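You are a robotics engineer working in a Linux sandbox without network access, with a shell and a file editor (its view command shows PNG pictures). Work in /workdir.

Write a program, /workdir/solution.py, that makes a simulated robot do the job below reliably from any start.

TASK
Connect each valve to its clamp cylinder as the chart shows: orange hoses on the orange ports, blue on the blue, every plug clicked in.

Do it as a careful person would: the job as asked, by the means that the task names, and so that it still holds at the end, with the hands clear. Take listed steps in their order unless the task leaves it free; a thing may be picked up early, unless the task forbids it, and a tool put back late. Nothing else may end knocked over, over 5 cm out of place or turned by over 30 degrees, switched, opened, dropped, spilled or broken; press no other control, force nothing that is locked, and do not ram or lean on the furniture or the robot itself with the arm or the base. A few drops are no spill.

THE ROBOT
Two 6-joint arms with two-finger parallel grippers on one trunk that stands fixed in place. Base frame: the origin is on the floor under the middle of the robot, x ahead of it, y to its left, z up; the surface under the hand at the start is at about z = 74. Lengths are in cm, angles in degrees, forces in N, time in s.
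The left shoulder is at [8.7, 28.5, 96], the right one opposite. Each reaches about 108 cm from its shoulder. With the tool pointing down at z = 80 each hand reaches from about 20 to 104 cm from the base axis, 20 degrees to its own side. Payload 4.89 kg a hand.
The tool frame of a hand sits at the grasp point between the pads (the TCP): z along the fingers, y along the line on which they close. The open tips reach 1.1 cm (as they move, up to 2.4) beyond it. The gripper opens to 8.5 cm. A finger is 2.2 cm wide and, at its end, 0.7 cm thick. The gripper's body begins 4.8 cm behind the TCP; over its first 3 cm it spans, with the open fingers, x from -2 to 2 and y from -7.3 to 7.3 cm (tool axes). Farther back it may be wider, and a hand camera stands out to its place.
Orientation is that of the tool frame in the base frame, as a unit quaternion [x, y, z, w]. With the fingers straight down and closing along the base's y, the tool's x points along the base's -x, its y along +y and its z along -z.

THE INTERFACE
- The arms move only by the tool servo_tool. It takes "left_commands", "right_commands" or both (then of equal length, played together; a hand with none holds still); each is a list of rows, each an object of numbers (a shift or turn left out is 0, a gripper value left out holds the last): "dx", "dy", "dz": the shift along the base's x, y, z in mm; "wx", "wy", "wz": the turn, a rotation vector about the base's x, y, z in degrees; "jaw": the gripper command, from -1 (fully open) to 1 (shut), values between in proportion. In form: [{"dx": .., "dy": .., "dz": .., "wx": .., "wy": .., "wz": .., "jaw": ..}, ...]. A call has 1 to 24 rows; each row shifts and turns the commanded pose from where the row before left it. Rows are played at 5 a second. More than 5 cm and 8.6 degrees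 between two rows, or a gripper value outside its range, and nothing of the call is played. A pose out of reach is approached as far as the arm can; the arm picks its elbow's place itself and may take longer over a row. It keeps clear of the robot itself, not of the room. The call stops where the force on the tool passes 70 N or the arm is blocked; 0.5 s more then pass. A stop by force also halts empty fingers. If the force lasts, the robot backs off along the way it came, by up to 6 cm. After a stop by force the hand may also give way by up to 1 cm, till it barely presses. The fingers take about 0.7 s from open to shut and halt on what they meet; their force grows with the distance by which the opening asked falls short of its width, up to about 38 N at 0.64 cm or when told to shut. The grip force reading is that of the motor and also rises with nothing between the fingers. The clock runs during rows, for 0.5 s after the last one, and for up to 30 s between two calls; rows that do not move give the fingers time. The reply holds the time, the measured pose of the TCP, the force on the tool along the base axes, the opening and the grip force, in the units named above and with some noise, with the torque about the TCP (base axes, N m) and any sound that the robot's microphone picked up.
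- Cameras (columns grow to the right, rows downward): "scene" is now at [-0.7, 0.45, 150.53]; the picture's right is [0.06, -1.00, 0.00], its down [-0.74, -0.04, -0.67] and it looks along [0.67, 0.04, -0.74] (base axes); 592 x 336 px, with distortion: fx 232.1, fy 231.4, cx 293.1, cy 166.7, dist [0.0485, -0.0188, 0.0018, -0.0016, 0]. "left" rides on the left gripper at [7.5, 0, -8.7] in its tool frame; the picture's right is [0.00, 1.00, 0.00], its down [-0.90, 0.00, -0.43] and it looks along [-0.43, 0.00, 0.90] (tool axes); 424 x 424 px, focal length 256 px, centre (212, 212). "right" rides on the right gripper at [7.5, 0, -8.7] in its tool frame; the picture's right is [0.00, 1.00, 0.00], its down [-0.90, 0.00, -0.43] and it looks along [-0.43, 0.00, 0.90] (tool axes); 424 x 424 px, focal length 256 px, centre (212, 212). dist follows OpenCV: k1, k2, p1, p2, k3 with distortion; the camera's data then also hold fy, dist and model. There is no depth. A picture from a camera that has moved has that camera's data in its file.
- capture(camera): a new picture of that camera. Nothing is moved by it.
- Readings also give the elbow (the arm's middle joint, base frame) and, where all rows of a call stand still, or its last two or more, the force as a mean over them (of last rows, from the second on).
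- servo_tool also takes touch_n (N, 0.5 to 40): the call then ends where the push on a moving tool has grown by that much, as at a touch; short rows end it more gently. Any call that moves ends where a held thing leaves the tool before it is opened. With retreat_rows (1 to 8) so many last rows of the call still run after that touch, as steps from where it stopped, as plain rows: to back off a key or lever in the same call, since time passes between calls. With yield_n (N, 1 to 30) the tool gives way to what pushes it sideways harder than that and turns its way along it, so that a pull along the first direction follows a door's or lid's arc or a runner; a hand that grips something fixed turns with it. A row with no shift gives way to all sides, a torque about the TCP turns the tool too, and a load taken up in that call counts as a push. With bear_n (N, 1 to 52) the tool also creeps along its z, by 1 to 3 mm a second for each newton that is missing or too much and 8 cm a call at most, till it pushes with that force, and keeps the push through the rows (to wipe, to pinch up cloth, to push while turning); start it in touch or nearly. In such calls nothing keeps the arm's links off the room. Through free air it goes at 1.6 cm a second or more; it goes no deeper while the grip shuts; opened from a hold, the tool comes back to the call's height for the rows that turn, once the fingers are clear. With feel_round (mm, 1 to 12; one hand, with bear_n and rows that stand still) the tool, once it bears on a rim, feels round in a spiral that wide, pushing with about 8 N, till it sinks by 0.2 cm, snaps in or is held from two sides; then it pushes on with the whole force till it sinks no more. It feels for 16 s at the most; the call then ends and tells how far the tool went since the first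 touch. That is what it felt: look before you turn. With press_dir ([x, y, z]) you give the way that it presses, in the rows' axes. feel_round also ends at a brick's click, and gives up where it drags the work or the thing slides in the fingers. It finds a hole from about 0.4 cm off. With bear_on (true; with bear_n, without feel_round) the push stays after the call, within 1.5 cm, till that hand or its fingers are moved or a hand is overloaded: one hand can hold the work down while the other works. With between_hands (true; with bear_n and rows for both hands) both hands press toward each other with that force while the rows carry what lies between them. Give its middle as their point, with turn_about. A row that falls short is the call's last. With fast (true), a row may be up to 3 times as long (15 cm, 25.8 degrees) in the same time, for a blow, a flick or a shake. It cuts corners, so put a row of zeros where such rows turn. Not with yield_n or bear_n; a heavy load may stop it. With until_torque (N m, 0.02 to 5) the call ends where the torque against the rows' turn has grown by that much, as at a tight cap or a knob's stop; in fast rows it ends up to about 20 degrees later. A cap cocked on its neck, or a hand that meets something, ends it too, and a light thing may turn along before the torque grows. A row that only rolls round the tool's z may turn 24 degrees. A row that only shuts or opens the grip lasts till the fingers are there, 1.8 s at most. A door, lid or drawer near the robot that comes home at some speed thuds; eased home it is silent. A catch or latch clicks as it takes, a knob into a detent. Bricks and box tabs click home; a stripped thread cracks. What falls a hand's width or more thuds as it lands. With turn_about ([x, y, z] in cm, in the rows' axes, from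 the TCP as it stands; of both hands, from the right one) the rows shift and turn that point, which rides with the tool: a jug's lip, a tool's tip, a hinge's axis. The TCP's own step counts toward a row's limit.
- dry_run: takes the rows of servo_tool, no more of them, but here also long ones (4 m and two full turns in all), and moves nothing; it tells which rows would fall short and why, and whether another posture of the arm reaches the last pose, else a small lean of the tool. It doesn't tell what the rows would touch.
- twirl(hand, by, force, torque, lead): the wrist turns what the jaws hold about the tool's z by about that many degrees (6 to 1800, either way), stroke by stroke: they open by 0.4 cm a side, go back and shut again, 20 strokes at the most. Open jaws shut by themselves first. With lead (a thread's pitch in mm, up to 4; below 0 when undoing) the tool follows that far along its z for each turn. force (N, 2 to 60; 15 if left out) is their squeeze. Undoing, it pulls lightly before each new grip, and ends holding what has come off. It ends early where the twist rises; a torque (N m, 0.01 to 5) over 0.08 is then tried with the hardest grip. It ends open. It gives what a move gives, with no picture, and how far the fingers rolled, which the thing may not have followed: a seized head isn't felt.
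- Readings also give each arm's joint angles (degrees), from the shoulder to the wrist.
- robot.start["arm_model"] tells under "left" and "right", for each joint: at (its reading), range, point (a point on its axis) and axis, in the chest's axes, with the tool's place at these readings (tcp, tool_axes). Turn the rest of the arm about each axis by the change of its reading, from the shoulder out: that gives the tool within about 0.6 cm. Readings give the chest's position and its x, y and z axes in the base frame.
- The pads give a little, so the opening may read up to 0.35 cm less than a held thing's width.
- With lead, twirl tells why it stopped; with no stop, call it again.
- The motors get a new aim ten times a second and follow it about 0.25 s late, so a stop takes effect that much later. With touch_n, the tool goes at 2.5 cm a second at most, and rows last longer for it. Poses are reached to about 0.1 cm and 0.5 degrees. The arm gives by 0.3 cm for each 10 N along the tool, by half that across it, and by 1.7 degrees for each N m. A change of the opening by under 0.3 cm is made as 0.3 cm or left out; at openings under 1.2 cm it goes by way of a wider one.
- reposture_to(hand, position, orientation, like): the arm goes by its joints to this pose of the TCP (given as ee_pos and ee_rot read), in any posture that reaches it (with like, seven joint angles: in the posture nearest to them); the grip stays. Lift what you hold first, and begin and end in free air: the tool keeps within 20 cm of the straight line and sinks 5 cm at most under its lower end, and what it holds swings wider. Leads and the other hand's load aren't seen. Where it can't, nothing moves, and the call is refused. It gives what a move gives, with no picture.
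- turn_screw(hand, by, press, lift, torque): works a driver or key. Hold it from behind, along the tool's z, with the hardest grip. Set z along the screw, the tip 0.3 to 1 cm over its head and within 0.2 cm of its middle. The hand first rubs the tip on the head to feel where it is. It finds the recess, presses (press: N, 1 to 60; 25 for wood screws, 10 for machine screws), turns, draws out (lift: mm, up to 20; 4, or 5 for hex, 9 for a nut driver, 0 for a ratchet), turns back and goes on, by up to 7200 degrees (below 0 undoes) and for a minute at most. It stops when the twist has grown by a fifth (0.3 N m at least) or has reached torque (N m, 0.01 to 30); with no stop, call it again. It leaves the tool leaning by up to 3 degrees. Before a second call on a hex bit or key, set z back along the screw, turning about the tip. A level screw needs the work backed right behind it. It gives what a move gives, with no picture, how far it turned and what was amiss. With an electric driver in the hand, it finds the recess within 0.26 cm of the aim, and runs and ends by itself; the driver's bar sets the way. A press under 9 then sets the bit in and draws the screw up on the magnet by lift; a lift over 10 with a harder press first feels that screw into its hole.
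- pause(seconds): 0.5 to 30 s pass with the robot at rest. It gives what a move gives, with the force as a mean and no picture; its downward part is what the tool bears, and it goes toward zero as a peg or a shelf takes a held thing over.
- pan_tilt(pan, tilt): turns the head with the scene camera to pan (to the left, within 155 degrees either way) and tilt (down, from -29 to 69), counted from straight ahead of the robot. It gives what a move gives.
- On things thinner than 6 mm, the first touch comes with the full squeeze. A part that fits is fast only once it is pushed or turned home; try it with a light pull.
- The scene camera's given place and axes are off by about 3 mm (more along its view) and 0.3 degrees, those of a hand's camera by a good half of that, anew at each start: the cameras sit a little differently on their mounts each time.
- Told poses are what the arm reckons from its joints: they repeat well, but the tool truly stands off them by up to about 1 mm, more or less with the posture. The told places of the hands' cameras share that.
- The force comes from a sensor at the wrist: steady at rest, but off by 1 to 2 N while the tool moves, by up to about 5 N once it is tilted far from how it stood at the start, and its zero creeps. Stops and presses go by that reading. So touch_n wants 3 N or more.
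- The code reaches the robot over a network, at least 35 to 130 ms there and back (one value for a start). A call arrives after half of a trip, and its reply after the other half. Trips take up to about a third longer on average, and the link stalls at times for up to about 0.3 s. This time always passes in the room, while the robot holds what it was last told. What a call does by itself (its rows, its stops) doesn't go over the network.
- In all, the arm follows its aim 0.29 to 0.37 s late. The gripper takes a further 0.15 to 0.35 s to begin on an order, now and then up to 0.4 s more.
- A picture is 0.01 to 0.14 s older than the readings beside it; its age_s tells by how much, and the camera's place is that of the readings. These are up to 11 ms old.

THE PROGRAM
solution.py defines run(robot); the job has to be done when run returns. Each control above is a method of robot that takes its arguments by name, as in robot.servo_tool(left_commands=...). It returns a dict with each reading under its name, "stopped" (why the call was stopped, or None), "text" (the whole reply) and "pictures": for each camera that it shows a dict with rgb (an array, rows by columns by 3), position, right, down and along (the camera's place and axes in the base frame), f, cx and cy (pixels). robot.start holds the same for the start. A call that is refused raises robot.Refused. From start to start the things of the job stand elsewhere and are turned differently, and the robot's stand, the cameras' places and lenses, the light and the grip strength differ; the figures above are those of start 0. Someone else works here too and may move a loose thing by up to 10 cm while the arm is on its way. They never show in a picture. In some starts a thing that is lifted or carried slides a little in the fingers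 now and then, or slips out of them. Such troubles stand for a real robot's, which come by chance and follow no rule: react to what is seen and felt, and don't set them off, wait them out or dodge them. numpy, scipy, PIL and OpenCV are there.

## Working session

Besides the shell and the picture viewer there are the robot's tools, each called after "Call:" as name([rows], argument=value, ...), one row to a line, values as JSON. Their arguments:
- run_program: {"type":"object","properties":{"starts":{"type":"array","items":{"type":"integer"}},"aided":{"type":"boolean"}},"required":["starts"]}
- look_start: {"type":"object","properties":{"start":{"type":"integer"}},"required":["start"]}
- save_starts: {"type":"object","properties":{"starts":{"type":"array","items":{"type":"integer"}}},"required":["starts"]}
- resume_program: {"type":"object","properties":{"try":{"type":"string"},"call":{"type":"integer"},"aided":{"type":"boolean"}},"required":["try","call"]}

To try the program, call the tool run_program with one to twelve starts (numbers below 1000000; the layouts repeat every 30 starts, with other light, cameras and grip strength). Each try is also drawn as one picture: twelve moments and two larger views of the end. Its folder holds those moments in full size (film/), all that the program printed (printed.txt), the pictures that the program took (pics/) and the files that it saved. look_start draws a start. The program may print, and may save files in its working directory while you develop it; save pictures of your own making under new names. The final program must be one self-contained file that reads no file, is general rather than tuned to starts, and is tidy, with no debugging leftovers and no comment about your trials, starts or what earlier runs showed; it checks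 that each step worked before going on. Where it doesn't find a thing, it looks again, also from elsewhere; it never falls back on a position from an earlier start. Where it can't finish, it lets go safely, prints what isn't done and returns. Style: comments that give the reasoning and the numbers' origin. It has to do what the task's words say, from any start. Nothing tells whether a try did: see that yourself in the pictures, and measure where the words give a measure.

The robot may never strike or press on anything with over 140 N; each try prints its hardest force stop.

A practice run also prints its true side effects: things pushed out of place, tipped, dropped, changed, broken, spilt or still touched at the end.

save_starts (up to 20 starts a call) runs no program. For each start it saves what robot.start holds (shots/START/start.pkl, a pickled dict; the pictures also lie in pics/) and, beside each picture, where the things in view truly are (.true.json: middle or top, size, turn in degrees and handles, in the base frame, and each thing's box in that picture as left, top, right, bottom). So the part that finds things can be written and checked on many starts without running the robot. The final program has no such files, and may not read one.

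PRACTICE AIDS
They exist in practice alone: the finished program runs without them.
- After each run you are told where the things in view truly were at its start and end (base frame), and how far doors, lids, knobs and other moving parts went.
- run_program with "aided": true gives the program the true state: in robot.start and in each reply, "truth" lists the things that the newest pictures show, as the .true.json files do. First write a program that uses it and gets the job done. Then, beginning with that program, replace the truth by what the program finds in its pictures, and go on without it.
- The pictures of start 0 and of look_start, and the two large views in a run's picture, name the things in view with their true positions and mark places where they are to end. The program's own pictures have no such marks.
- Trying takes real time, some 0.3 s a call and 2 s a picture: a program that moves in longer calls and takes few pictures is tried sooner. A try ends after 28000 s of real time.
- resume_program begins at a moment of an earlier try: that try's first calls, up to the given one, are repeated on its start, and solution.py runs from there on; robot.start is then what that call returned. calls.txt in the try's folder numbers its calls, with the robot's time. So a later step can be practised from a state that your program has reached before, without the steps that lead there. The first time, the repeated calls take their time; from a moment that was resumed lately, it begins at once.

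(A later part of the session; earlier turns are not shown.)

```bash
cd /workdir && ls && wc -l src/* && cat src/a_geometry.py src/b_arms.py
```

```text
base.py
build.sh
crop.py
e1.py
e2.py
e3.py
e4.py
e5.py
e6.py
e7.py
e8.py
geo.py
k1.py
kin.py
lg
m1.py
mont.py
off.py
old_f_job.py
pics
rigs.npy
runs
shots
show.py
show2.py
solution.py
src
start0
t1.py
t10.py
t11.py
t12.py
t13.py
t2.py
t3.py
t4.py
t5.py
t6.py
t7.py
t8.py
t9.py
v
x1.py
  152 src/a_geometry.py
  170 src/b_arms.py
   99 src/c_view.py
  185 src/d_vision.py
   73 src/e_bench.py
  131 src/f_plan.py
  423 src/g_job.py
   14 src/x_data.py
   87 src/y_debug.py
 1334 total
from collections import Counter, namedtuple
from itertools import combinations, permutations, product

import cv2
import numpy as np
from scipy.spatial import cKDTree
from scipy.spatial.transform import Rotation

# ---------------------------------------------------------------- sizes (cm, degrees)
# The sizes of the parts were measured in the hand cameras' pictures.
TABLE = 74.0                     # given by the task
ORANGE, BLUE = 0, 1
COLOUR_NAMES = ("orange", "blue")

# The rig's frame: origin in the middle of the valves' row of ports, at the ports' top;
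# x away from the robot, y to the left. Valves and cylinders count from the left, as
# they do on the chart. Ports 0 to 7 are the valves', 8 to 15 the cylinders';
# even ones are orange, odd ones blue.
PORTS = np.array([(0, y + side, 0) for y in (11.1, 3.7, -3.7, -11.1) for side in (1.8, -1.8)]
                 + [(x, y, 0) for y in (12, 4, -4, -12) for x in (-9.1, -15.7)], float)
PORT_HEIGHT = 5.0                # over the table
RING_OUTER, RING_INNER, RING_THICK = 1.1, 0.63, 0.35
RIG_LOW, RIG_HIGH = np.array([-24.0, -15.5, -5.0]), np.array([5.0, 15.5, 0.0])
# The chart stands behind the valves' row and leans back.
CHART_BEHIND, CHART_LEAN, CHART_HEIGHT, CHART_HALF = 8.5, 28, 30.5, 21.0

# A plug, from its tip: metal nose and collar, coloured sleeve, metal ferrule, hose.
SLEEVE_RADIUS, SLEEVE_HALF = 0.8, 1.0
TIP_AHEAD = 3.2                  # the tip, from the sleeve's middle
SEAT_DEPTH = 1.4                 # the tip of a plug that has clicked in, under the port's top
PLUG_TOP = 3.7                   # and the end of its ferrule, over the port's top

PAD_HALF, PAD_END = 1.1, 2.35    # the pads in the tool frame, when nearly shut
OPEN = 8.52                      # the widest opening

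UP = np.array([0.0, 0.0, 1.0])


class Trouble(Exception):
    """A step has not worked; the job takes stock and goes on from what it finds."""


class NotSeen(Trouble):
    """A plug is not where it was expected."""


# ---------------------------------------------------------------- geometry
def unit(v):
    return v / np.linalg.norm(v, axis=-1, keepdims=True)


def dot(a, b):
    return np.sum(a * b, axis=-1)


def toward(azimuth):
    """The level direction at that angle from the base's x."""
    a = np.radians(azimuth)
    return np.stack([np.cos(a), np.sin(a), np.zeros_like(a)], -1)


def azimuth_of(v):
    return np.degrees(np.arctan2(v[..., 1], v[..., 0]))


def wrap(angle):
    return (angle + 180) % 360 - 180


def angle_between(a, b):
    return np.degrees(np.arccos(np.clip(dot(unit(a), unit(b)), -1, 1)))


def attitude(azimuth, tilt, bank=0.0):
    """Tool axes with the camera's side toward azimuth and the gripper leaning that way by tilt."""
    angles = np.stack(np.broadcast_arrays(azimuth, tilt, bank + 180.0), -1)
    return Rotation.from_euler("ZYX", angles, degrees=True).as_matrix()


def frame(z, x):
    """Axes with that z, and with x as near to the given one as it can be."""
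    z = unit(z)
    x = unit(x - z * dot(x, z))
    return np.column_stack([x, np.cross(z, x), z])


class Pose(namedtuple("Pose", "p R")):
    """A frame's origin and its axes (the columns of R), in the base frame."""

    def place(self, local):
        return self.p + np.asarray(local) @ self.R.T

    def local(self, point):
        return (np.asarray(point) - self.p) @ self.R

    def shifted(self, step):
        return Pose(self.p + step, self.R)

    def backed(self, distance):
        return self.shifted(-distance * self.R[:, 2])

    def at_height(self, z):
        return self.shifted((z - self.p[2]) * UP)


class Plug(namedtuple("Plug", "centre axis")):
    """The middle of a plug's sleeve and the direction of its tip."""

    @property
    def tip(self):
        return self.centre + TIP_AHEAD * self.axis

    def seen_from(self, pose):
        return Plug(pose.local(self.centre), self.axis @ pose.R)

    def carried_by(self, pose):
        return Plug(pose.place(self.centre), pose.R @ self.axis)


def standing(tip):
    return Plug(tip + TIP_AHEAD * UP, -UP)


def grip_for(slant, depth, ahead=0.0):
    """Where a plug is to lie in the tool frame.

    It is slanted against the fingers, so that its hose passes the gripper's body and the
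    hand's camera sees it from the side; a slant below zero has the tip point away from the
    camera. Its axis runs `depth` inside the pads' rear corner. Their front corner is 1.35
    before the sleeve's middle, or by `ahead` more: 1.35 leaves it 0.45 over the port when
    the plug is home.
    """
    s, c = np.sin(np.radians(abs(slant))), np.cos(np.radians(slant))
    axis, across, mirror = np.array([s, 0, c]), np.array([c, 0, -s]), (np.sign(slant), 1, 1)
    along = PAD_HALF * s + PAD_END * c - 1.35 - ahead
    aside = -PAD_HALF * c - PAD_END * s + depth
    return Plug((along * axis + aside * across) * mirror, axis * mirror)


HANGING_GRIP = grip_for(40, 1.25)


def pose_for(grip, plug, side):
    """The tool pose that puts a plug held as `grip` at `plug`, with the gripper toward `side`."""
    R = frame(plug.axis, side) @ frame(grip.axis, -UP).T
    return Pose(plug.centre - R @ grip.centre, R)


def box_distance(points, low, high):
    return np.linalg.norm(np.maximum(np.maximum(low - points, points - high), 0), axis=-1)


# ---------------------------------------------------------------- the arms
# Spheres (x, y, z, radius; tool frame) round the gripper behind its fingers, as the other
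# hand's camera shows it: camera and stalk, cable box, finger linkages, body and wrist.
GRIPPER = np.array([(7.5, 0, -8.7, 2.1), (5, 0, -10.5, 1.3), (-3.8, 0, -8.5, 2.0),
                    (0, 3.6, -4, 2.2), (0, -3.6, -4, 2.2), (0, 0, -8.5, 3.9),
                    (0, 0, -13, 4.0), (0, 0, -18, 4.2)])
CAMERA = np.array([7.5, 0, -8.7])
CAMERA_TILT = 25.4               # between the camera's view and the fingers


class Hand:
    """One arm: its geometry, its camera's correction, and the plug that it holds."""

    def __init__(self, name, start):
        self.name = name
        self.side = 1 if name == "left" else -1
        self.lens_shift = np.zeros(3)    # the camera's true place from its told one, along its own axes
        self.grip = None         # the held plug, in the tool frame
        self.turn = 0.0          # with that plug tip down: the gripper's lean, from the way the hose bends
        self.sure = False        # whether that grip is good for plugging in
        model = start["arm_model"][name]
        # Of the seven joints listed, the third is fixed.
        joints = np.delete(np.array(model["point"], float), 2, 0) + start["chest position"]
        normal = unit(np.array(model["axis"][1], float))
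        tcp = np.array(model["tcp"]) + start["chest position"]
        roll_axis, bend_axis = (unit(np.array(model["axis"][i], float)) for i in (6, 5))
        centre = joints[4] + bend_axis * dot(joints[5] - joints[4], bend_axis)

        def span(a, b):
            return np.linalg.norm(np.cross(b - a, normal))

        self.shoulder = joints[0]
        self.upper, self.fore = span(joints[1], joints[2]), span(joints[2], joints[3])
        self.knuckle = span(joints[3], centre)
        self.offset = dot(centre - joints[0], normal)
        self.length = abs(dot(tcp - centre, roll_axis))

    def posture(self, p, R):
        """For many tool poses: the arm's heading, how far (degrees) its joints stay from their
        limits and from singular postures, and spheres round its links (centres, radii)."""
        centre = p - self.length * R[:, :, 2]
        arm = centre - self.shoulder
        level = np.maximum(np.hypot(arm[:, 0], arm[:, 1]), abs(self.offset))
        heading = azimuth_of(arm) - np.degrees(np.arcsin(self.offset / level))
        ahead, normal = toward(heading), toward(heading + 90)
        knuckle = unit(np.cross(R[:, :, 2], normal))
        wrist = centre - self.knuckle * knuckle
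        fore_end = wrist - self.offset * normal
        reach = np.linalg.norm(fore_end - self.shoulder, axis=1)
        line = unit(fore_end - self.shoulder)
        along = (self.upper ** 2 - self.fore ** 2 + reach ** 2) / (2 * reach)
        out = np.sqrt(np.maximum(self.upper ** 2 - along ** 2, 0))
        elbow = self.shoulder + along[:, None] * line + out[:, None] * np.cross(line, normal)
        fold = np.degrees(np.arccos(np.clip(
            (reach ** 2 - self.upper ** 2 - self.fore ** 2) / (2 * self.upper * self.fore), -1, 1)))
        bend = angle_between(R[:, :, 2], normal)
        roll = angle_between(R[:, :, 0], -knuckle)
        slack = np.min([fold - 15, 155 - fold, bend - 20, 160 - bend, 170 - roll,
                        dot(line, ahead) * 90], axis=0)
        links = [(centre, 6.0), (wrist, 8.5), (fore_end, 6.0), (elbow, 7.0),
                 (elbow + self.offset * normal, 7.0)]
        links += [(fore_end + (elbow - fore_end) * k / 4, 5.0) for k in (1, 2, 3)]
        centres = np.concatenate([p[:, None] + GRIPPER[:, :3] @ R.transpose(0, 2, 1),
                                  np.stack([c for c, _ in links], 1)], 1)
        return heading, slack, centres, np.r_[GRIPPER[:, 3], [r for _, r in links]]

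    def angles(self, pose):
        """Azimuth, tilt and bank. The roll joint ends where the camera's side points along the
        arm, so the azimuth is counted from there: between two such, the wrist never winds up."""
        azimuth, tilt, bank = Rotation.from_matrix(pose.R).as_euler("ZYX", degrees=True)
        heading = self.posture(pose.p[None], pose.R[None])[0][0]
        return np.array([heading + (azimuth - heading) % 360, tilt, wrap(bank - 180)])

    def path(self, a, b, shares):
        """Positions and axes at those shares of the way from pose a to pose b."""
        first, last, s = self.angles(a), self.angles(b), np.asarray(shares)[:, None]
        return a.p + s * (b.p - a.p), attitude(*(first + s * (last - first)).T)

    def sweep(self, *poses):
        """The joints' least slack and the links' spheres on the way through those poses."""
        legs = [self.path(a, b, np.linspace(0, 1, 8)) for a, b in zip(poses, poses[1:])]
        p, R = map(np.concatenate, zip(*legs)) if legs else (poses[0].p[None], poses[0].R[None])
        _, slack, centres, radii = self.posture(p, R)
        return slack.min(), centres, radii


def camera_pose(position, azimuth, tilt):
    """The tool pose that puts its camera at that position."""
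    R = attitude(azimuth, tilt)
    return Pose(np.asarray(position) - R @ CAMERA, R)


def jaw_command(gap):
    return float(1 - 2 * gap / OPEN)


class Driver:
    """Plays moves on the robot and keeps its latest readings."""

    def __init__(self, robot):
        self.robot = robot
        self.now = robot.start
        self.sounds = []
        self.left, self.right = self.hands = [Hand(name, robot.start) for name in ("left", "right")]

    def other(self, hand):
        return self.right if hand is self.left else self.left

    def reading(self, hand, name):
        return np.array(self.now[f"{hand.name}_{name}"], float)

    def pose(self, hand):
        return Pose(self.reading(hand, "ee_pos"), Rotation.from_quat(self.reading(hand, "ee_rot")).as_matrix())

    def holds(self, hand):
        return abs(self.reading(hand, "finger_gap") - 2 * SLEEVE_RADIUS) < 0.3

    def held(self, hand):
        return hand.grip.carried_by(self.pose(hand))

    def note(self, reply):
        self.now = reply
        if reply.get("heard"):
            self.sounds.append(str(reply["heard"]))

    def play(self, rows, **options):
        """One call with {hand: rows}; tells why it stopped, if it did."""
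        self.note(self.robot.servo_tool(**{f"{hand.name}_commands": r for hand, r in rows.items()}, **options))
        for hand in self.hands:
            if hand.grip is not None and not self.holds(hand):
                hand.grip = None
                raise Trouble(f"the plug slipped out of the {hand.name} hand")
        return self.now["stopped"]

    def move(self, goals, step=4.8, jaw=None, **options):
        """Brings {hand: pose} there together, at up to `step` cm a row. Each call starts and ends
        gently, so that a hanging hose swings little; that puts its top speed at 1.5 times the mean."""
        starts = {hand: self.pose(hand) for hand in goals}
        rows_needed = 1.5 * max(max(np.linalg.norm(goal.p - starts[hand].p) / step,
                                    np.linalg.norm(hand.angles(goal) - hand.angles(starts[hand])) / 8.0)
                                for hand, goal in goals.items())
        calls = max(1, int(np.ceil(rows_needed / 24)))
        t = np.linspace(0, 1, max(2, int(np.ceil(rows_needed / calls))) + 1)
        for call in range(calls):
            rows, ends = {}, {}
            for hand, goal in goals.items():
                p, R = hand.path(starts[hand], goal, (call + t * t * (3 - 2 * t)) / calls)
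                turns = Rotation.from_matrix(R[1:] @ R[:-1].transpose(0, 2, 1)).as_rotvec(degrees=True)
                rows[hand] = [dict(zip(("dx", "dy", "dz", "wx", "wy", "wz"), map(float, row)))
                              for row in np.c_[10 * np.diff(p, axis=0), turns]]
                if jaw is not None:
                    rows[hand][0]["jaw"] = jaw_command(jaw)
                ends[hand] = p[-1]
            stopped = self.play(rows, **options)
            short = max(np.linalg.norm(self.pose(hand).p - end) for hand, end in ends.items())
            if stopped or short > 1.0:
                raise Trouble(f"a move ended early: {stopped or 'out of reach'}")

    def open_to(self, hands, gap):
        self.play({hand: [{"jaw": jaw_command(gap)}] for hand in hands})

    def picture(self, camera):
        return View(self.robot.capture(camera=camera)["pictures"][camera])

    def look(self, hand):
        view = self.picture(hand.name)
        view.position += hand.lens_shift @ view.axes
        return view
```

```bash
cd /workdir && cat src/c_view.py src/d_vision.py
```

```text
# ---------------------------------------------------------------- pictures
COLOURED = 0.2                   # the least that a colour map shows on a part of that colour


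class View:
    """A picture with its camera, and for each colour a map of how strongly it shows."""

    def __init__(self, picture):
        self.position = np.array(picture["position"], float)
        self.axes = np.array([picture[k] for k in ("right", "down", "along")], float)
        self.focal = np.array([picture["f"], picture.get("fy", picture["f"])])
        self.middle = np.array([picture["cx"], picture["cy"]]) - 0.5     # from corners to pixel centres
        self.dist = picture.get("dist")
        self.rgb = np.asarray(picture["rgb"], np.float32)
        red, _, blue = np.moveaxis(self.rgb, 2, 0)
        # Red less blue, as a share of the brightness: about 0.5 on the orange parts, -0.4 on the
        # blue ones and under 0.15 on bench and metal. The 40 keeps the grain of dark parts out,
        # and the cap at 380 keeps highlights from washing the colour out.
        warmth = (red - blue) / (np.minimum(self.rgb.sum(2), 380) + 40)
        self.colour = (warmth, -warmth)
        # The plain difference blends evenly across a blurred edge, so edges are placed by that.
        self.contrast = (red - blue, blue - red)

    def project(self, points):
        c = (np.asarray(points) - self.position) @ self.axes.T
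        x, y = np.moveaxis(c[..., :2] / np.maximum(c[..., 2:], 1e-3), -1, 0)
        if self.dist is not None:
            k1, k2, p1, p2, k3 = self.dist
            r2 = np.minimum(x * x + y * y, 3.0)       # the lens model holds only within the picture
            gain = 1 + r2 * (k1 + r2 * (k2 + r2 * k3))
            x, y = (x * gain + 2 * p1 * x * y + p2 * (r2 + 2 * x * x),
                    y * gain + p1 * (r2 + 2 * y * y) + 2 * p2 * x * y)
        return np.stack([x, y], -1) * self.focal + self.middle

    def rays(self, pixels):
        """Directions through pixels of a hand's camera, which has no distortion."""
        xy = (np.asarray(pixels, float) - self.middle) / self.focal
        return unit(np.concatenate([xy, np.ones_like(xy[..., :1])], -1) @ self.axes)

    def sample(self, image, pixels, outside=0.0):
        flat = np.clip(pixels, -1e4, 1e4).astype(np.float32).reshape(-1, pixels.shape[-2], 2)
        values = cv2.remap(image, flat, None, cv2.INTER_LINEAR, borderValue=outside)
        return values.reshape(pixels.shape[:-1] + image.shape[2:])

    def shade(self, colour, points):
        return self.sample(self.colour[colour], self.project(points))

    def edges(self, colour, pixels, normals, reach):
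        """How far along each normal, within reach, the colour ends; and where it clearly does."""
        steps = np.arange(-reach - 1.5, reach + 1.6, 0.5)
        level = self.sample(self.contrast[colour], pixels[:, None] + steps[:, None] * normals[:, None])
        drop = level[:, :-4] - level[:, 4:]
        rows, peak = np.arange(len(drop)), 1 + drop[:, 1:-1].argmax(1)
        before, top, after = (drop[rows, peak + k] for k in (-1, 0, 1))
        shift = steps[peak + 2] + 0.25 * (after - before) / np.maximum(2 * top - before - after, 1e-3)
        inside, outside = (self.sample(self.colour[colour], pixels + (shift + k)[:, None] * normals, 1.0)
                           for k in (-2, 2.5))
        return shift, (top >= np.maximum(before, after)) & (inside > COLOURED) & (outside < inside - 0.12)


def finger_skew(view):
    """How far to the right (cm) of a hand camera's middle the fingers' plane of symmetry shows.
    Their tips are 12.5 cm from the lens and fill rows 245 to 300."""
    band = cv2.GaussianBlur(np.log(view.rgb[245:300].sum(2) + 30), (0, 0), 1.0)
    slope = np.tanh(cv2.Sobel(band, cv2.CV_32F, 1, 0) / 1.5)
    shifts = np.arange(-16, 17)
    match = np.array([-(slope * np.roll(slope[:, ::-1], shift, 1))[:, 60:-60].sum() for shift in shifts])
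    best = 1 + match[1:-1].argmax()
    before, top, after = match[best - 1:best + 2]
    return (shifts[best] + np.clip(0.5 * (after - before) / (2 * top - before - after), -1, 1)) / 2 * 12.5 / view.focal[0]


def grid(low, high, z, pitch):
    """Points on a level plane; the first index runs along x."""
    x, y = (np.arange(a, b, pitch) for a, b in zip(low, high))
    return np.stack(np.broadcast_arrays(x[:, None], y[None, :], z), -1)


def rig_pose(x, y, z, yaw):
    return Pose(np.array([x, y, z]), Rotation.from_euler("z", yaw, degrees=True).as_matrix())


def spot_rig(view):
    """The rig's rough pose, by laying the pattern of its 16 rings over the bench; or None."""
    pitch = 0.25
    plane = grid((25, -60), (120, 60), TABLE + PORT_HEIGHT, pitch)
    warmth = view.shade(ORANGE, plane)
    spots = cv2.GaussianBlur(warmth, (0, 0), 0.6 / pitch) - cv2.GaussianBlur(warmth, (0, 0), 1.8 / pitch)
    spots = np.tanh(spots / 0.15)                     # no single ring may outweigh the others
    best = (0.35, None)                               # a full match scores 0.55 to 0.75
    for yaw in range(-30, 31):
        cells = np.round(rig_pose(0, 0, 0, yaw).place(PORTS)[:, :2] / pitch).astype(int)
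        score = sum((-1) ** k * np.roll(spots, tuple(-cell), (0, 1)) for k, cell in enumerate(cells)) / 16
        at = np.unravel_index(score.argmax(), score.shape)
        if score[at] > best[0]:
            best = (score[at], rig_pose(*plane[at], yaw))
    return best[1]


def chart_points(rig, across, up):
    lean = np.radians(CHART_LEAN)
    return rig.place(np.stack(np.broadcast_arrays(
        CHART_BEHIND + up * np.sin(lean), across, up * np.cos(lean) - PORT_HEIGHT), -1))


def read_chart(view, rig):
    """For each valve the cylinder that the chart's lines lead to, and how far to the left of the
    rig's middle the chart stands; None if that isn't plain."""
    pitch = 0.125
    flat = grid((0, -35), (32, 35), 0, pitch)
    warmth = view.shade(ORANGE, chart_points(rig, flat[..., 1], flat[..., 0]))
    spots = cv2.GaussianBlur(warmth, (0, 0), 0.35 / pitch) - cv2.GaussianBlur(warmth, (0, 0), 1.2 / pitch)
    # Two rows of four boxes, each with an orange dot and, to its right, a blue one.
    layout = {(row, box, colour): np.round(np.array([-9.65 * row, -8.95 * box - 2.85 * colour]) / pitch).astype(int)
              for row, box, colour in product(range(2), range(4), range(2))}
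    # The chart may be turned a little, so each dot is allowed 0.6 cm of play.
    near = [cv2.dilate(sign * spots, np.ones((11, 11))) + sign * spots for sign in (1, -1)]
    score = sum(np.roll(np.tanh(near[key[2]] / 0.3), tuple(-cell), (0, 1)) for key, cell in layout.items())
    corner = np.array(np.unravel_index(score.argmax(), score.shape))
    window = np.array(list(product(range(-7, 8), repeat=2)))
    dots = {}
    for key, cell in layout.items():
        cells = (corner + cell + window) % spots.shape
        dots[key] = cells[np.argmax((-1) ** key[2] * spots[tuple(cells.T)])]
    # A line drops 1.6 cm from a valve's dot, runs straight across, and drops 1.6 cm to the cylinder's.
    stub = np.array([1.6 / pitch, 0])
    thin = warmth - cv2.medianBlur(((warmth + 1) * 127).astype(np.uint8), 21) / 127 + 1
    drawn = np.zeros((4, 4))
    for valve, cylinder, colour in product(range(4), range(4), range(2)):
        line = np.linspace(dots[0, valve, colour] - stub, dots[1, cylinder, colour] + stub, 60)
        ink = cv2.dilate((-1) ** colour * thin, np.ones((3, 3)))
        drawn[valve, cylinder] += np.mean(ink[tuple(np.round(line).astype(int).T % np.array(ink.shape)[:, None])] > 0.05) / 2
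    links = max(permutations(range(4)), key=lambda order: drawn[range(4), order].sum())
    middle = np.mean([flat[tuple(cell)][1] for cell in dots.values()])
    return (links, middle) if drawn[range(4), links].min() > 0.7 else None


Fit = namedtuple("Fit", "values spread seen")


def fit_outlines(outline, views, spread, reaches, play=0.1):
    """Fits a model to the colour edges in some views.

    outline(values, view) gives for points on the model's outline their colours, places,
    tangents and outward directions. The values start at zero and are held there by `spread`.
    Each view may also be shifted by about `play` pixels, and its edges may lie a little outward
    or inward, as shading and blur make them. Returns the values, their remaining spread, and
    for each view which of the points were seen where the model puts them.
    """
    count = len(spread)
    spread = np.r_[spread, np.tile([play, play, 0.3], len(views))]
    x = np.zeros(len(spread))

    def misses(x):
        out = []
        for view, extra, (targets, normals, _) in zip(views, x[count:].reshape(-1, 3), found):
            pixels = view.project(outline(x[:count], view)[1]) + extra[:2]
            out.append(dot(pixels - targets, normals) + extra[2])
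        return out

    for reach in reaches:
        found = []
        for view, extra in zip(views, x[count:].reshape(-1, 3)):
            colours, points, tangents, outward = outline(x[:count], view)
            pixels = view.project(points)
            normals = unit(view.project(points + 0.01 * tangents) - pixels)[:, ::-1] * (1, -1)
            normals *= np.sign(dot(view.project(points + 0.01 * outward) - pixels, normals))[:, None]
            pixels += extra[:2]
            shift, clear = np.zeros(len(points)), np.zeros(len(points), bool)
            for colour in np.unique(colours):
                its = colours == colour
                shift[its], clear[its] = view.edges(colour, pixels[its], normals[its], reach)
            found.append((pixels + np.where(clear, shift, 0)[:, None] * normals, normals, clear))
        clear = np.concatenate([f[2] for f in found])
        # Gauss-Newton; edges far from the model, which belong to other things, count less and less.
        for scale in reach * np.array([1, 0.5, 0.3, 0.2]):
            miss = np.concatenate(misses(x))
            slopes = np.array([np.concatenate(misses(x + step)) - miss for step in np.diag(spread * 1e-3)]).T * 1e3
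            weight = clear / (1 + (miss / scale) ** 2) ** 2 / 0.4 ** 2       # an edge is good to 0.4 pixels
            normal = slopes.T @ (weight[:, None] * slopes) + np.eye(len(x))
            x -= spread * np.linalg.solve(normal, slopes.T @ (weight * miss) + x / spread)
    seen = [f[2] & (np.abs(miss) < 1.0) for f, miss in zip(found, misses(x))]
    return Fit(x[:count], (spread * np.sqrt(np.diag(np.linalg.inv(normal))))[:count], seen)


def fit_rig(view, rig, shift, turn, reaches):
    """The rig's pose, from its rings, if it is within about `shift` and `turn` of the given one;
    and the share of each ring's outline that was seen."""
    outward = toward(np.arange(0, 360, 15.0) + 7.5)
    tangents = np.cross(UP, outward)
    # The outer edge of a ring is its foot on the near side and its top on the far side.
    near = dot(outward, unit(view.position - rig.place(PORTS))[:, None]) > 0

    def moved(values):
        return rig_pose(*(rig.p + values[:3]), azimuth_of(rig.R[:, 0]) + values[3])

    def outline(values, _):
        centres = moved(values).place(PORTS)[:, None]
        points = np.concatenate([centres + RING_OUTER * outward - RING_THICK * near[..., None] * UP,
                                 centres + RING_INNER * outward], 1)
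        return (np.repeat(np.arange(16) % 2, points.shape[1]), points.reshape(-1, 3),
                np.tile(tangents, (32, 1)), np.tile(np.r_[outward, -outward], (16, 1)))

    # A hand camera's axes are off by about 0.15 degrees, which is 0.7 pixels.
    fit = fit_outlines(outline, [view], [shift, shift, min(shift, 0.3), turn], reaches, play=0.7)
    return moved(fit.values), fit.seen[0].reshape(16, -1).mean(1)


def sleeve_outline(plug, colour, view):
    """The sleeve's two sides and the rim where it meets the collar. Its rear end is left out:
    that face is now lit and now in shadow, so its edge can't be relied on."""
    side = unit(np.cross(plug.axis, plug.centre - view.position))
    facing = np.cross(plug.axis, side)
    lengthwise = np.linspace(-0.82, 0.82, 12)[:, None] * plug.axis
    s, c = (f(np.radians(np.linspace(-55, 55, 12)))[:, None] for f in (np.sin, np.cos))
    points = np.r_[lengthwise + SLEEVE_RADIUS * side, lengthwise - SLEEVE_RADIUS * side,
                   SLEEVE_HALF * plug.axis + SLEEVE_RADIUS * (s * side + c * facing)]
    tangents = np.r_[np.tile(plug.axis, (24, 1)), c * side - s * facing]
    return np.full(36, colour), plug.centre + points, tangents, np.repeat([side, -side, plug.axis], 12, 0)


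def fit_plug(views, colour, guess, shift, turn, reaches=(6, 3, 2)):
    """A plug's pose from its sleeve's outline in some views; None unless each of them shows it.
    `shift` (along the base's axes) and `turn` (sideways, and up or down) tell how good the guess is."""
    axes = frame(guess.axis, np.cross(guess.axis, UP) + 1e-6)

    def moved(values):
        return Plug(guess.centre + values[:3], unit(axes @ np.r_[values[3:], 1]))

    fit = fit_outlines(lambda values, view: sleeve_outline(moved(values), colour, view), views,
                       np.r_[np.broadcast_to(shift, 3), np.radians(np.broadcast_to(turn, 2))], reaches)
    return moved(fit.values) if min(seen.reshape(3, -1).mean(1).min() for seen in fit.seen) > 0.45 else None


# What a plug looks like, as (along its axis, across it): coloured on the sleeve and, behind the
# ferrule, on the hose; not so on collar and nose, on the ferrule, and beside them all.
PLUG_PATTERN = (
    (1, list(product((-0.6, 0, 0.6), (-0.55, 0, 0.55)))),
    (1, [(-2.3, 0), (-2.6, 0), (-2.9, 0)]),
    (-1, [(1.6, -0.5), (1.6, 0), (1.6, 0.5), (2.3, 0), (2.9, 0)]),
    (-1, list(product((-0.6, 0, 0.6), (-1.15, 1.15))) + list(product((-2.2, -2.8), (-0.8, 0.8)))))


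def spot_plugs(view, colour, point, normal, axes):
    """Plugs of a colour whose sleeves lie about in that plane and point along one of `axes`."""
    def reach(rays):
        return dot(point - view.position, normal) / np.minimum(dot(rays, normal), -1e-3)

    rays = view.rays(np.stack(np.meshgrid(*map(np.arange, view.rgb.shape[1::-1])), -1))
    # Only a sleeve is so thick that a point in it is 0.5 cm from every edge; a hose's radius is 0.3.
    thick = cv2.distanceTransform((view.colour[colour] > COLOURED).astype(np.uint8), cv2.DIST_L2, 5)
    thick *= reach(rays) * dot(rays, view.axes[2]) / view.focal[0]
    cores = ((thick > 0.5) & (reach(rays) < 60)).astype(np.uint8)
    plugs = []
    for middle in cv2.connectedComponentsWithStats(cores)[3][1:]:
        ray = view.rays(middle)
        centre = view.position + ray * reach(ray)
        sides = unit(np.cross(axes, ray))
        marks = []
        for sign, spots in PLUG_PATTERN:
            along, across = np.array(spots).T[..., None]
            shade = view.shade(colour, centre + along * axes[:, None] + across * sides[:, None])
            marks.append(np.mean(1 / (1 + np.exp(-sign * (shade - COLOURED) / 0.04)), 1))
        score = np.prod(marks, 0)
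        if score.max() > 0.3:
            plugs.append(Plug(centre, axes[score.argmax()]))
    return plugs


def plug_near(view, colour, guess, within):
    """The plug that a view shows about where it is guessed to lie or hang; or None."""
    if guess.axis[2] > -0.7:
        normal, shift, turn = UP, (0.5, 0.5, 0.1), (8, 3)
    else:
        normal, shift, turn = unit(view.position - guess.centre), 0.7, 8
    turns = Rotation.from_rotvec(np.arange(-40, 41, 4)[:, None] * normal, degrees=True)
    spotted = spot_plugs(view, colour, guess.centre, normal, turns.apply(guess.axis))
    for plug in sorted(spotted, key=lambda plug: np.linalg.norm(plug.centre - guess.centre)):
        plug = fit_plug([view], colour, plug, shift, turn)
        if plug is not None and np.linalg.norm(plug.centre - guess.centre) < within:
            return plug
    return None
```

```bash
cd /workdir && cat src/e_bench.py src/f_plan.py
```

```text
# ---------------------------------------------------------------- hoses on the bench
# A plug on the bench. side: +1 if its hose bends off to the plug's right, else -1.
# whole: its hose shows unbroken up to the other plug, so nothing lies on it.
# crosses: its hose touches one of the other colour. clutter: points on the things round it.
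Loose = namedtuple("Loose", "plug colour side whole crosses clutter")
Grasp = namedtuple("Grasp", "cost grip opening sure")


def plug_surface(plug):
    """Points on the upper half of a lying plug: ferrule, sleeve and collar, nose."""
    along = np.arange(-2, TIP_AHEAD + 0.1, 0.2)
    radius = np.select([along < -SLEEVE_HALF, along < 2], [0.45, SLEEVE_RADIUS], 0.3)
    turns = np.radians(np.arange(0, 181, 20))[:, None]
    ring = np.cos(turns) * unit(np.cross(plug.axis, UP)) + np.sin(turns) * UP
    return (plug.centre + along[:, None, None] * plug.axis + radius[:, None, None] * ring).reshape(-1, 3)


def survey_bench(view):
    """The plugs that lie in a view from above."""
    masks = [(shade > COLOURED).astype(np.uint8) for shade in view.colour]
    labels = [cv2.connectedComponents(mask)[1] for mask in masks]

    def on_bench(mask):
        rays = view.rays(np.argwhere(mask)[:, ::-1])
        return view.position + rays * (TABLE + 0.7 - view.position[2]) / rays[:, 2:]

    found, hoses = [], masks[0] | masks[1]
    for colour in (ORANGE, BLUE):
        for guess in spot_plugs(view, colour, (TABLE + SLEEVE_RADIUS) * UP, UP, toward(np.arange(0, 360, 5.0))):
            plug = fit_plug([view], colour, guess, (0.3, 0.3, 0.1), (6, 3), (3, 2))
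            if plug is not None:
                stub = view.project(plug.centre - np.linspace(2.2, 3.2, 6)[:, None] * plug.axis)
                found.append((plug, colour, int(view.sample(labels[colour].astype(np.float32), stub.round()).max())))
                outline = cv2.convexHull(view.project(plug_surface(plug)).round().astype(np.int32))
                cv2.fillPoly(hoses, [outline], 0)
                cv2.polylines(hoses, [outline], True, 0, 5)
    # Next to its plug, or across another, a hose's top is 1.1 over the bench.
    hose_tops = on_bench(hoses) + 0.4 * UP
    loose = []
    for plug, colour, label in found:
        hose = (labels[colour] == label) & (label > 0)
        others = [other for other in found if other[0] is not plug]
        # The bend tells the side; the other plug doesn't, as the legs may lie crossed.
        course = on_bench(hose) - plug.centre
        behind = -dot(course, plug.axis)
        bend = course[behind > 0.7 * behind.max(initial=0)]
        clutter = np.vstack([hose_tops] + [plug_surface(other[0]) for other in others])
        loose.append(Loose(plug, colour, 1 if dot(bend, np.cross(plug.axis, UP)).sum() > 0 else -1,
                           label > 0 and any(other[1:] == (colour, label) for other in others),
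                           bool((cv2.dilate(hose.astype(np.uint8), np.ones((7, 7))) & masks[1 - colour]).any()),
                           clutter[np.linalg.norm(clutter - plug.centre, axis=1) < 6]))
    return loose


def grasps(item):
    """Ways to grip a lying plug. A flat grip along the plug will also do for plugging it in. A steep
    one needs less room and suits a plug that points any way, but has to be changed afterwards."""
    for slant, ahead in ((36, 0), (42, 0), (70, 0), (70, 1), (-70, 0), (-70, 1)):
        # A plug's axis is 0.8 over the bench and the pads' corner 0.1.
        grip = grip_for(slant, SLEEVE_RADIUS - 0.1, ahead)
        x, y, z = pose_for(grip, item.plug, UP).local(item.clutter).T
        near = np.column_stack([x, np.abs(y), z])
        # A finger is 0.7 thick at its end and twice that from 1 cm farther back.
        room, opening = max(
            (min(opening / 2 - SLEEVE_RADIUS,
                 *(box_distance(near, (-PAD_HALF, SLEEVE_RADIUS, -6), (PAD_HALF, opening / 2 + thick, end)).min(initial=1)
                   for thick, end in ((0.7, PAD_END), (1.4, PAD_END - 1)))), -opening)
            for opening in (3.2, 2.8, 2.4, 2.1))
        sure = 0 < slant < 45
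        yield Grasp((max(0.5 - room, 0) / 0.2) ** 2 + 15 * (room < 0.05) + abs(slant - 36) / 100 + ahead + 3 * (not sure),
                    grip, -opening, sure)


# ---------------------------------------------------------------- room to move, and the order of the hoses
ARCH_TOP = TABLE + 25            # no hose between two ports stands higher
MARGIN = 1.0                     # kept round the spheres that stand for the arm
# The ways in which a hand may lean over a port, as azimuths from the rig's x.
LEANS = {"left": np.arange(45, 196, 15), "right": np.arange(165, 316, 15)}
# Spheres round the fingers and the plug between them (tool frame).
FINGERS = np.array([(0, 1.3, 1, 1.3), (0, -1.3, 1, 1.3), (0, 1.8, -1.5, 1.6), (0, -1.8, -1.5, 1.6)])

End = namedtuple("End", "port lean")         # where a hand puts its end of a hose, and how


def upright(grip, tip, lean):
    """The tool pose that holds a plug tip down at that point."""
    return pose_for(grip, standing(tip), toward(lean))


def arch(a, b):
    """Points on a hose between two ports: half an ellipse, 35 cm long, from the plugs' tops."""
    t = np.linspace(0, np.pi, 36)[:, None]
    height = np.sqrt(max(2 * (35 / np.pi) ** 2 - dot(a - b, a - b) / 4, 0))
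    return (a + b) / 2 + np.cos(t) * (a - b) / 2 + (PLUG_TOP + height * np.sin(t)) * UP


class Room:
    """What stands on the bench, and whether the arms keep clear of it and of each other."""

    def __init__(self, rig):
        self.rig = rig
        self.yaw = azimuth_of(rig.R[:, 0])
        self.chart = (-30, 30)   # its extent along the rig's y; until it is read, all that it may be
        self.seated = set()      # ports whose plug has clicked in

    def port(self, index):
        return self.rig.place(PORTS[index])

    def at(self, x, y, z):
        """The point at x and y of the rig's frame and at the base's height z."""
        return self.rig.place((x, y, z - self.rig.p[2]))

    def clearance(self, centres, radii, arches):
        """How far spheres stay from bench, rig and chart, and if asked from the hoses on the rig."""
        local = self.rig.local(centres)
        lean = Rotation.from_euler("y", CHART_LEAN, degrees=True).as_matrix()
        gaps = [centres[..., 2] - TABLE, box_distance(local, RIG_LOW, RIG_HIGH),
                box_distance((local - (CHART_BEHIND, 0, -PORT_HEIGHT)) @ lean,
                             (0, self.chart[0], 0), (10, self.chart[1], CHART_HEIGHT))]
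        if arches and self.seated:
            gaps.append(self.from_arches(centres, list(self.seated)))
        return (np.min(gaps, 0) - radii).min()

    def from_arches(self, points, ports):
        ends = PORTS[ports]
        return box_distance(self.rig.local(points), ends.min(0), np.r_[ends.max(0)[:2], ARCH_TOP - self.rig.p[2]])

    def clear_of_arches(self, pose, margin=MARGIN):
        """Whether a gripper keeps that far from the space over all the ports."""
        parts = np.r_[FINGERS, GRIPPER]
        return (self.from_arches(pose.place(parts[:, :3]), list(range(16))) - parts[:, 3]).min() > margin

    def can_go(self, routes, arches=True):
        """Whether {hand: poses} can be gone through; two routes are gone in step."""
        spheres = []
        for hand, poses in routes.items():
            slack, centres, radii = hand.sweep(*poses)
            if slack < 0 or self.clearance(centres, radii, arches) < MARGIN:
                return False
            spheres.append((centres, radii))
        return len(spheres) < 2 or gap_between(*spheres) > MARGIN


def gap_between(first, second):
    (a, ra), (b, rb) = first, second
    return (np.linalg.norm(a[:, :, None] - b[:, None], axis=-1) - ra[:, None] - rb).min()


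class Order:
    """Which hose goes on next, by which hand at which end, and leaning which way.

    A hand that comes down on a hose already there may get caught under it, so the order is the
    one that keeps the grippers clearest of them, within the arms' easy reach. With 256 sets of
    finished hoses, the least cost still to come is simply worked out for every set.
    """

    def __init__(self, room, hands, links):
        self.hands = hands
        # A hose is named by its valve's port.
        self.ports = [(k, 8 + 2 * links[k // 2] + k % 2) for k in range(8)]
        arches = np.array([arch(*map(room.port, ports)) for ports in self.ports])
        self.strain, self.overlap, spheres = {}, {}, {}
        for hand, port in product(hands, range(16)):
            rated = [self.rate(room, hand, room.port(port), room.yaw + lean, arches) for lean in LEANS[hand.name]]
            self.strain[hand, port], self.overlap[hand, port], spheres[hand, port] = zip(*rated)
        self.crowding = {}
        for ports in self.ports + [ports[::-1] for ports in self.ports]:
            gaps = np.array([[gap_between(a, b) for b in spheres[hands[1], ports[1]]]
                             for a in spheres[hands[0], ports[0]]])
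            self.crowding[ports] = np.where(gaps < MARGIN, np.inf, np.maximum(5 - gaps, 0) ** 2 / 4)
        self.to_come = {frozenset(range(8)): 0.0}
        for count in range(7, -1, -1):
            for done in map(frozenset, combinations(range(8), count)):
                self.to_come[done] = self.choices(done)[0][0]

    @staticmethod
    def rate(room, hand, port, lean, arches):
        """The cost of a way to plug a port in itself, and for each hose that may be there by then."""
        home = upright(HANGING_GRIP, port - SEAT_DEPTH * UP, lean)
        slack, centres, radii = hand.sweep(home.backed(26), home, home.at_height(ARCH_TOP + 7))
        fits = slack > 0 and room.clearance(centres, radii, False) > MARGIN
        strain = (max(25 - slack, 0) / 12) ** 2 + ((wrap(lean - room.yaw - 180) * hand.side + 45) / 90) ** 2
        parts = np.r_[FINGERS, GRIPPER]
        away = arches[:, :, None] - home.place(parts[:, :3])
        # What lies over a part of the gripper is met on the way down; the deeper it is pushed, the worse.
        over = np.maximum(away[..., 2], 0)
        inside = parts[:, 3] + 1.5 - np.linalg.norm(away - over[..., None] * UP, axis=-1)
        overlap = (np.clip(inside / 3, 0, 1) * (1 + over / 5)).max(2).sum(1) / 2
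        return strain if fits else np.inf, overlap, (centres, radii)

    def choices(self, done):
        """(cost, hose, {hand: End}) for each hose still to do and both ways round, the best first."""
        choices = []
        for hose in set(range(8)) - done:
            for ports in (self.ports[hose], self.ports[hose][::-1]):
                first, second = (self.strain[key] + np.array(self.overlap[key])[:, list(done)].sum(1)
                                 for key in zip(self.hands, ports))
                cost = first[:, None] + second + self.crowding[ports]
                picks = np.unravel_index(cost.argmin(), cost.shape)
                choices.append((cost.min() + self.to_come[done | {hose}], hose,
                                {hand: End(port, LEANS[hand.name][k]) for hand, port, k in zip(self.hands, ports, picks)}))
        return sorted(choices, key=lambda choice: choice[0])
```

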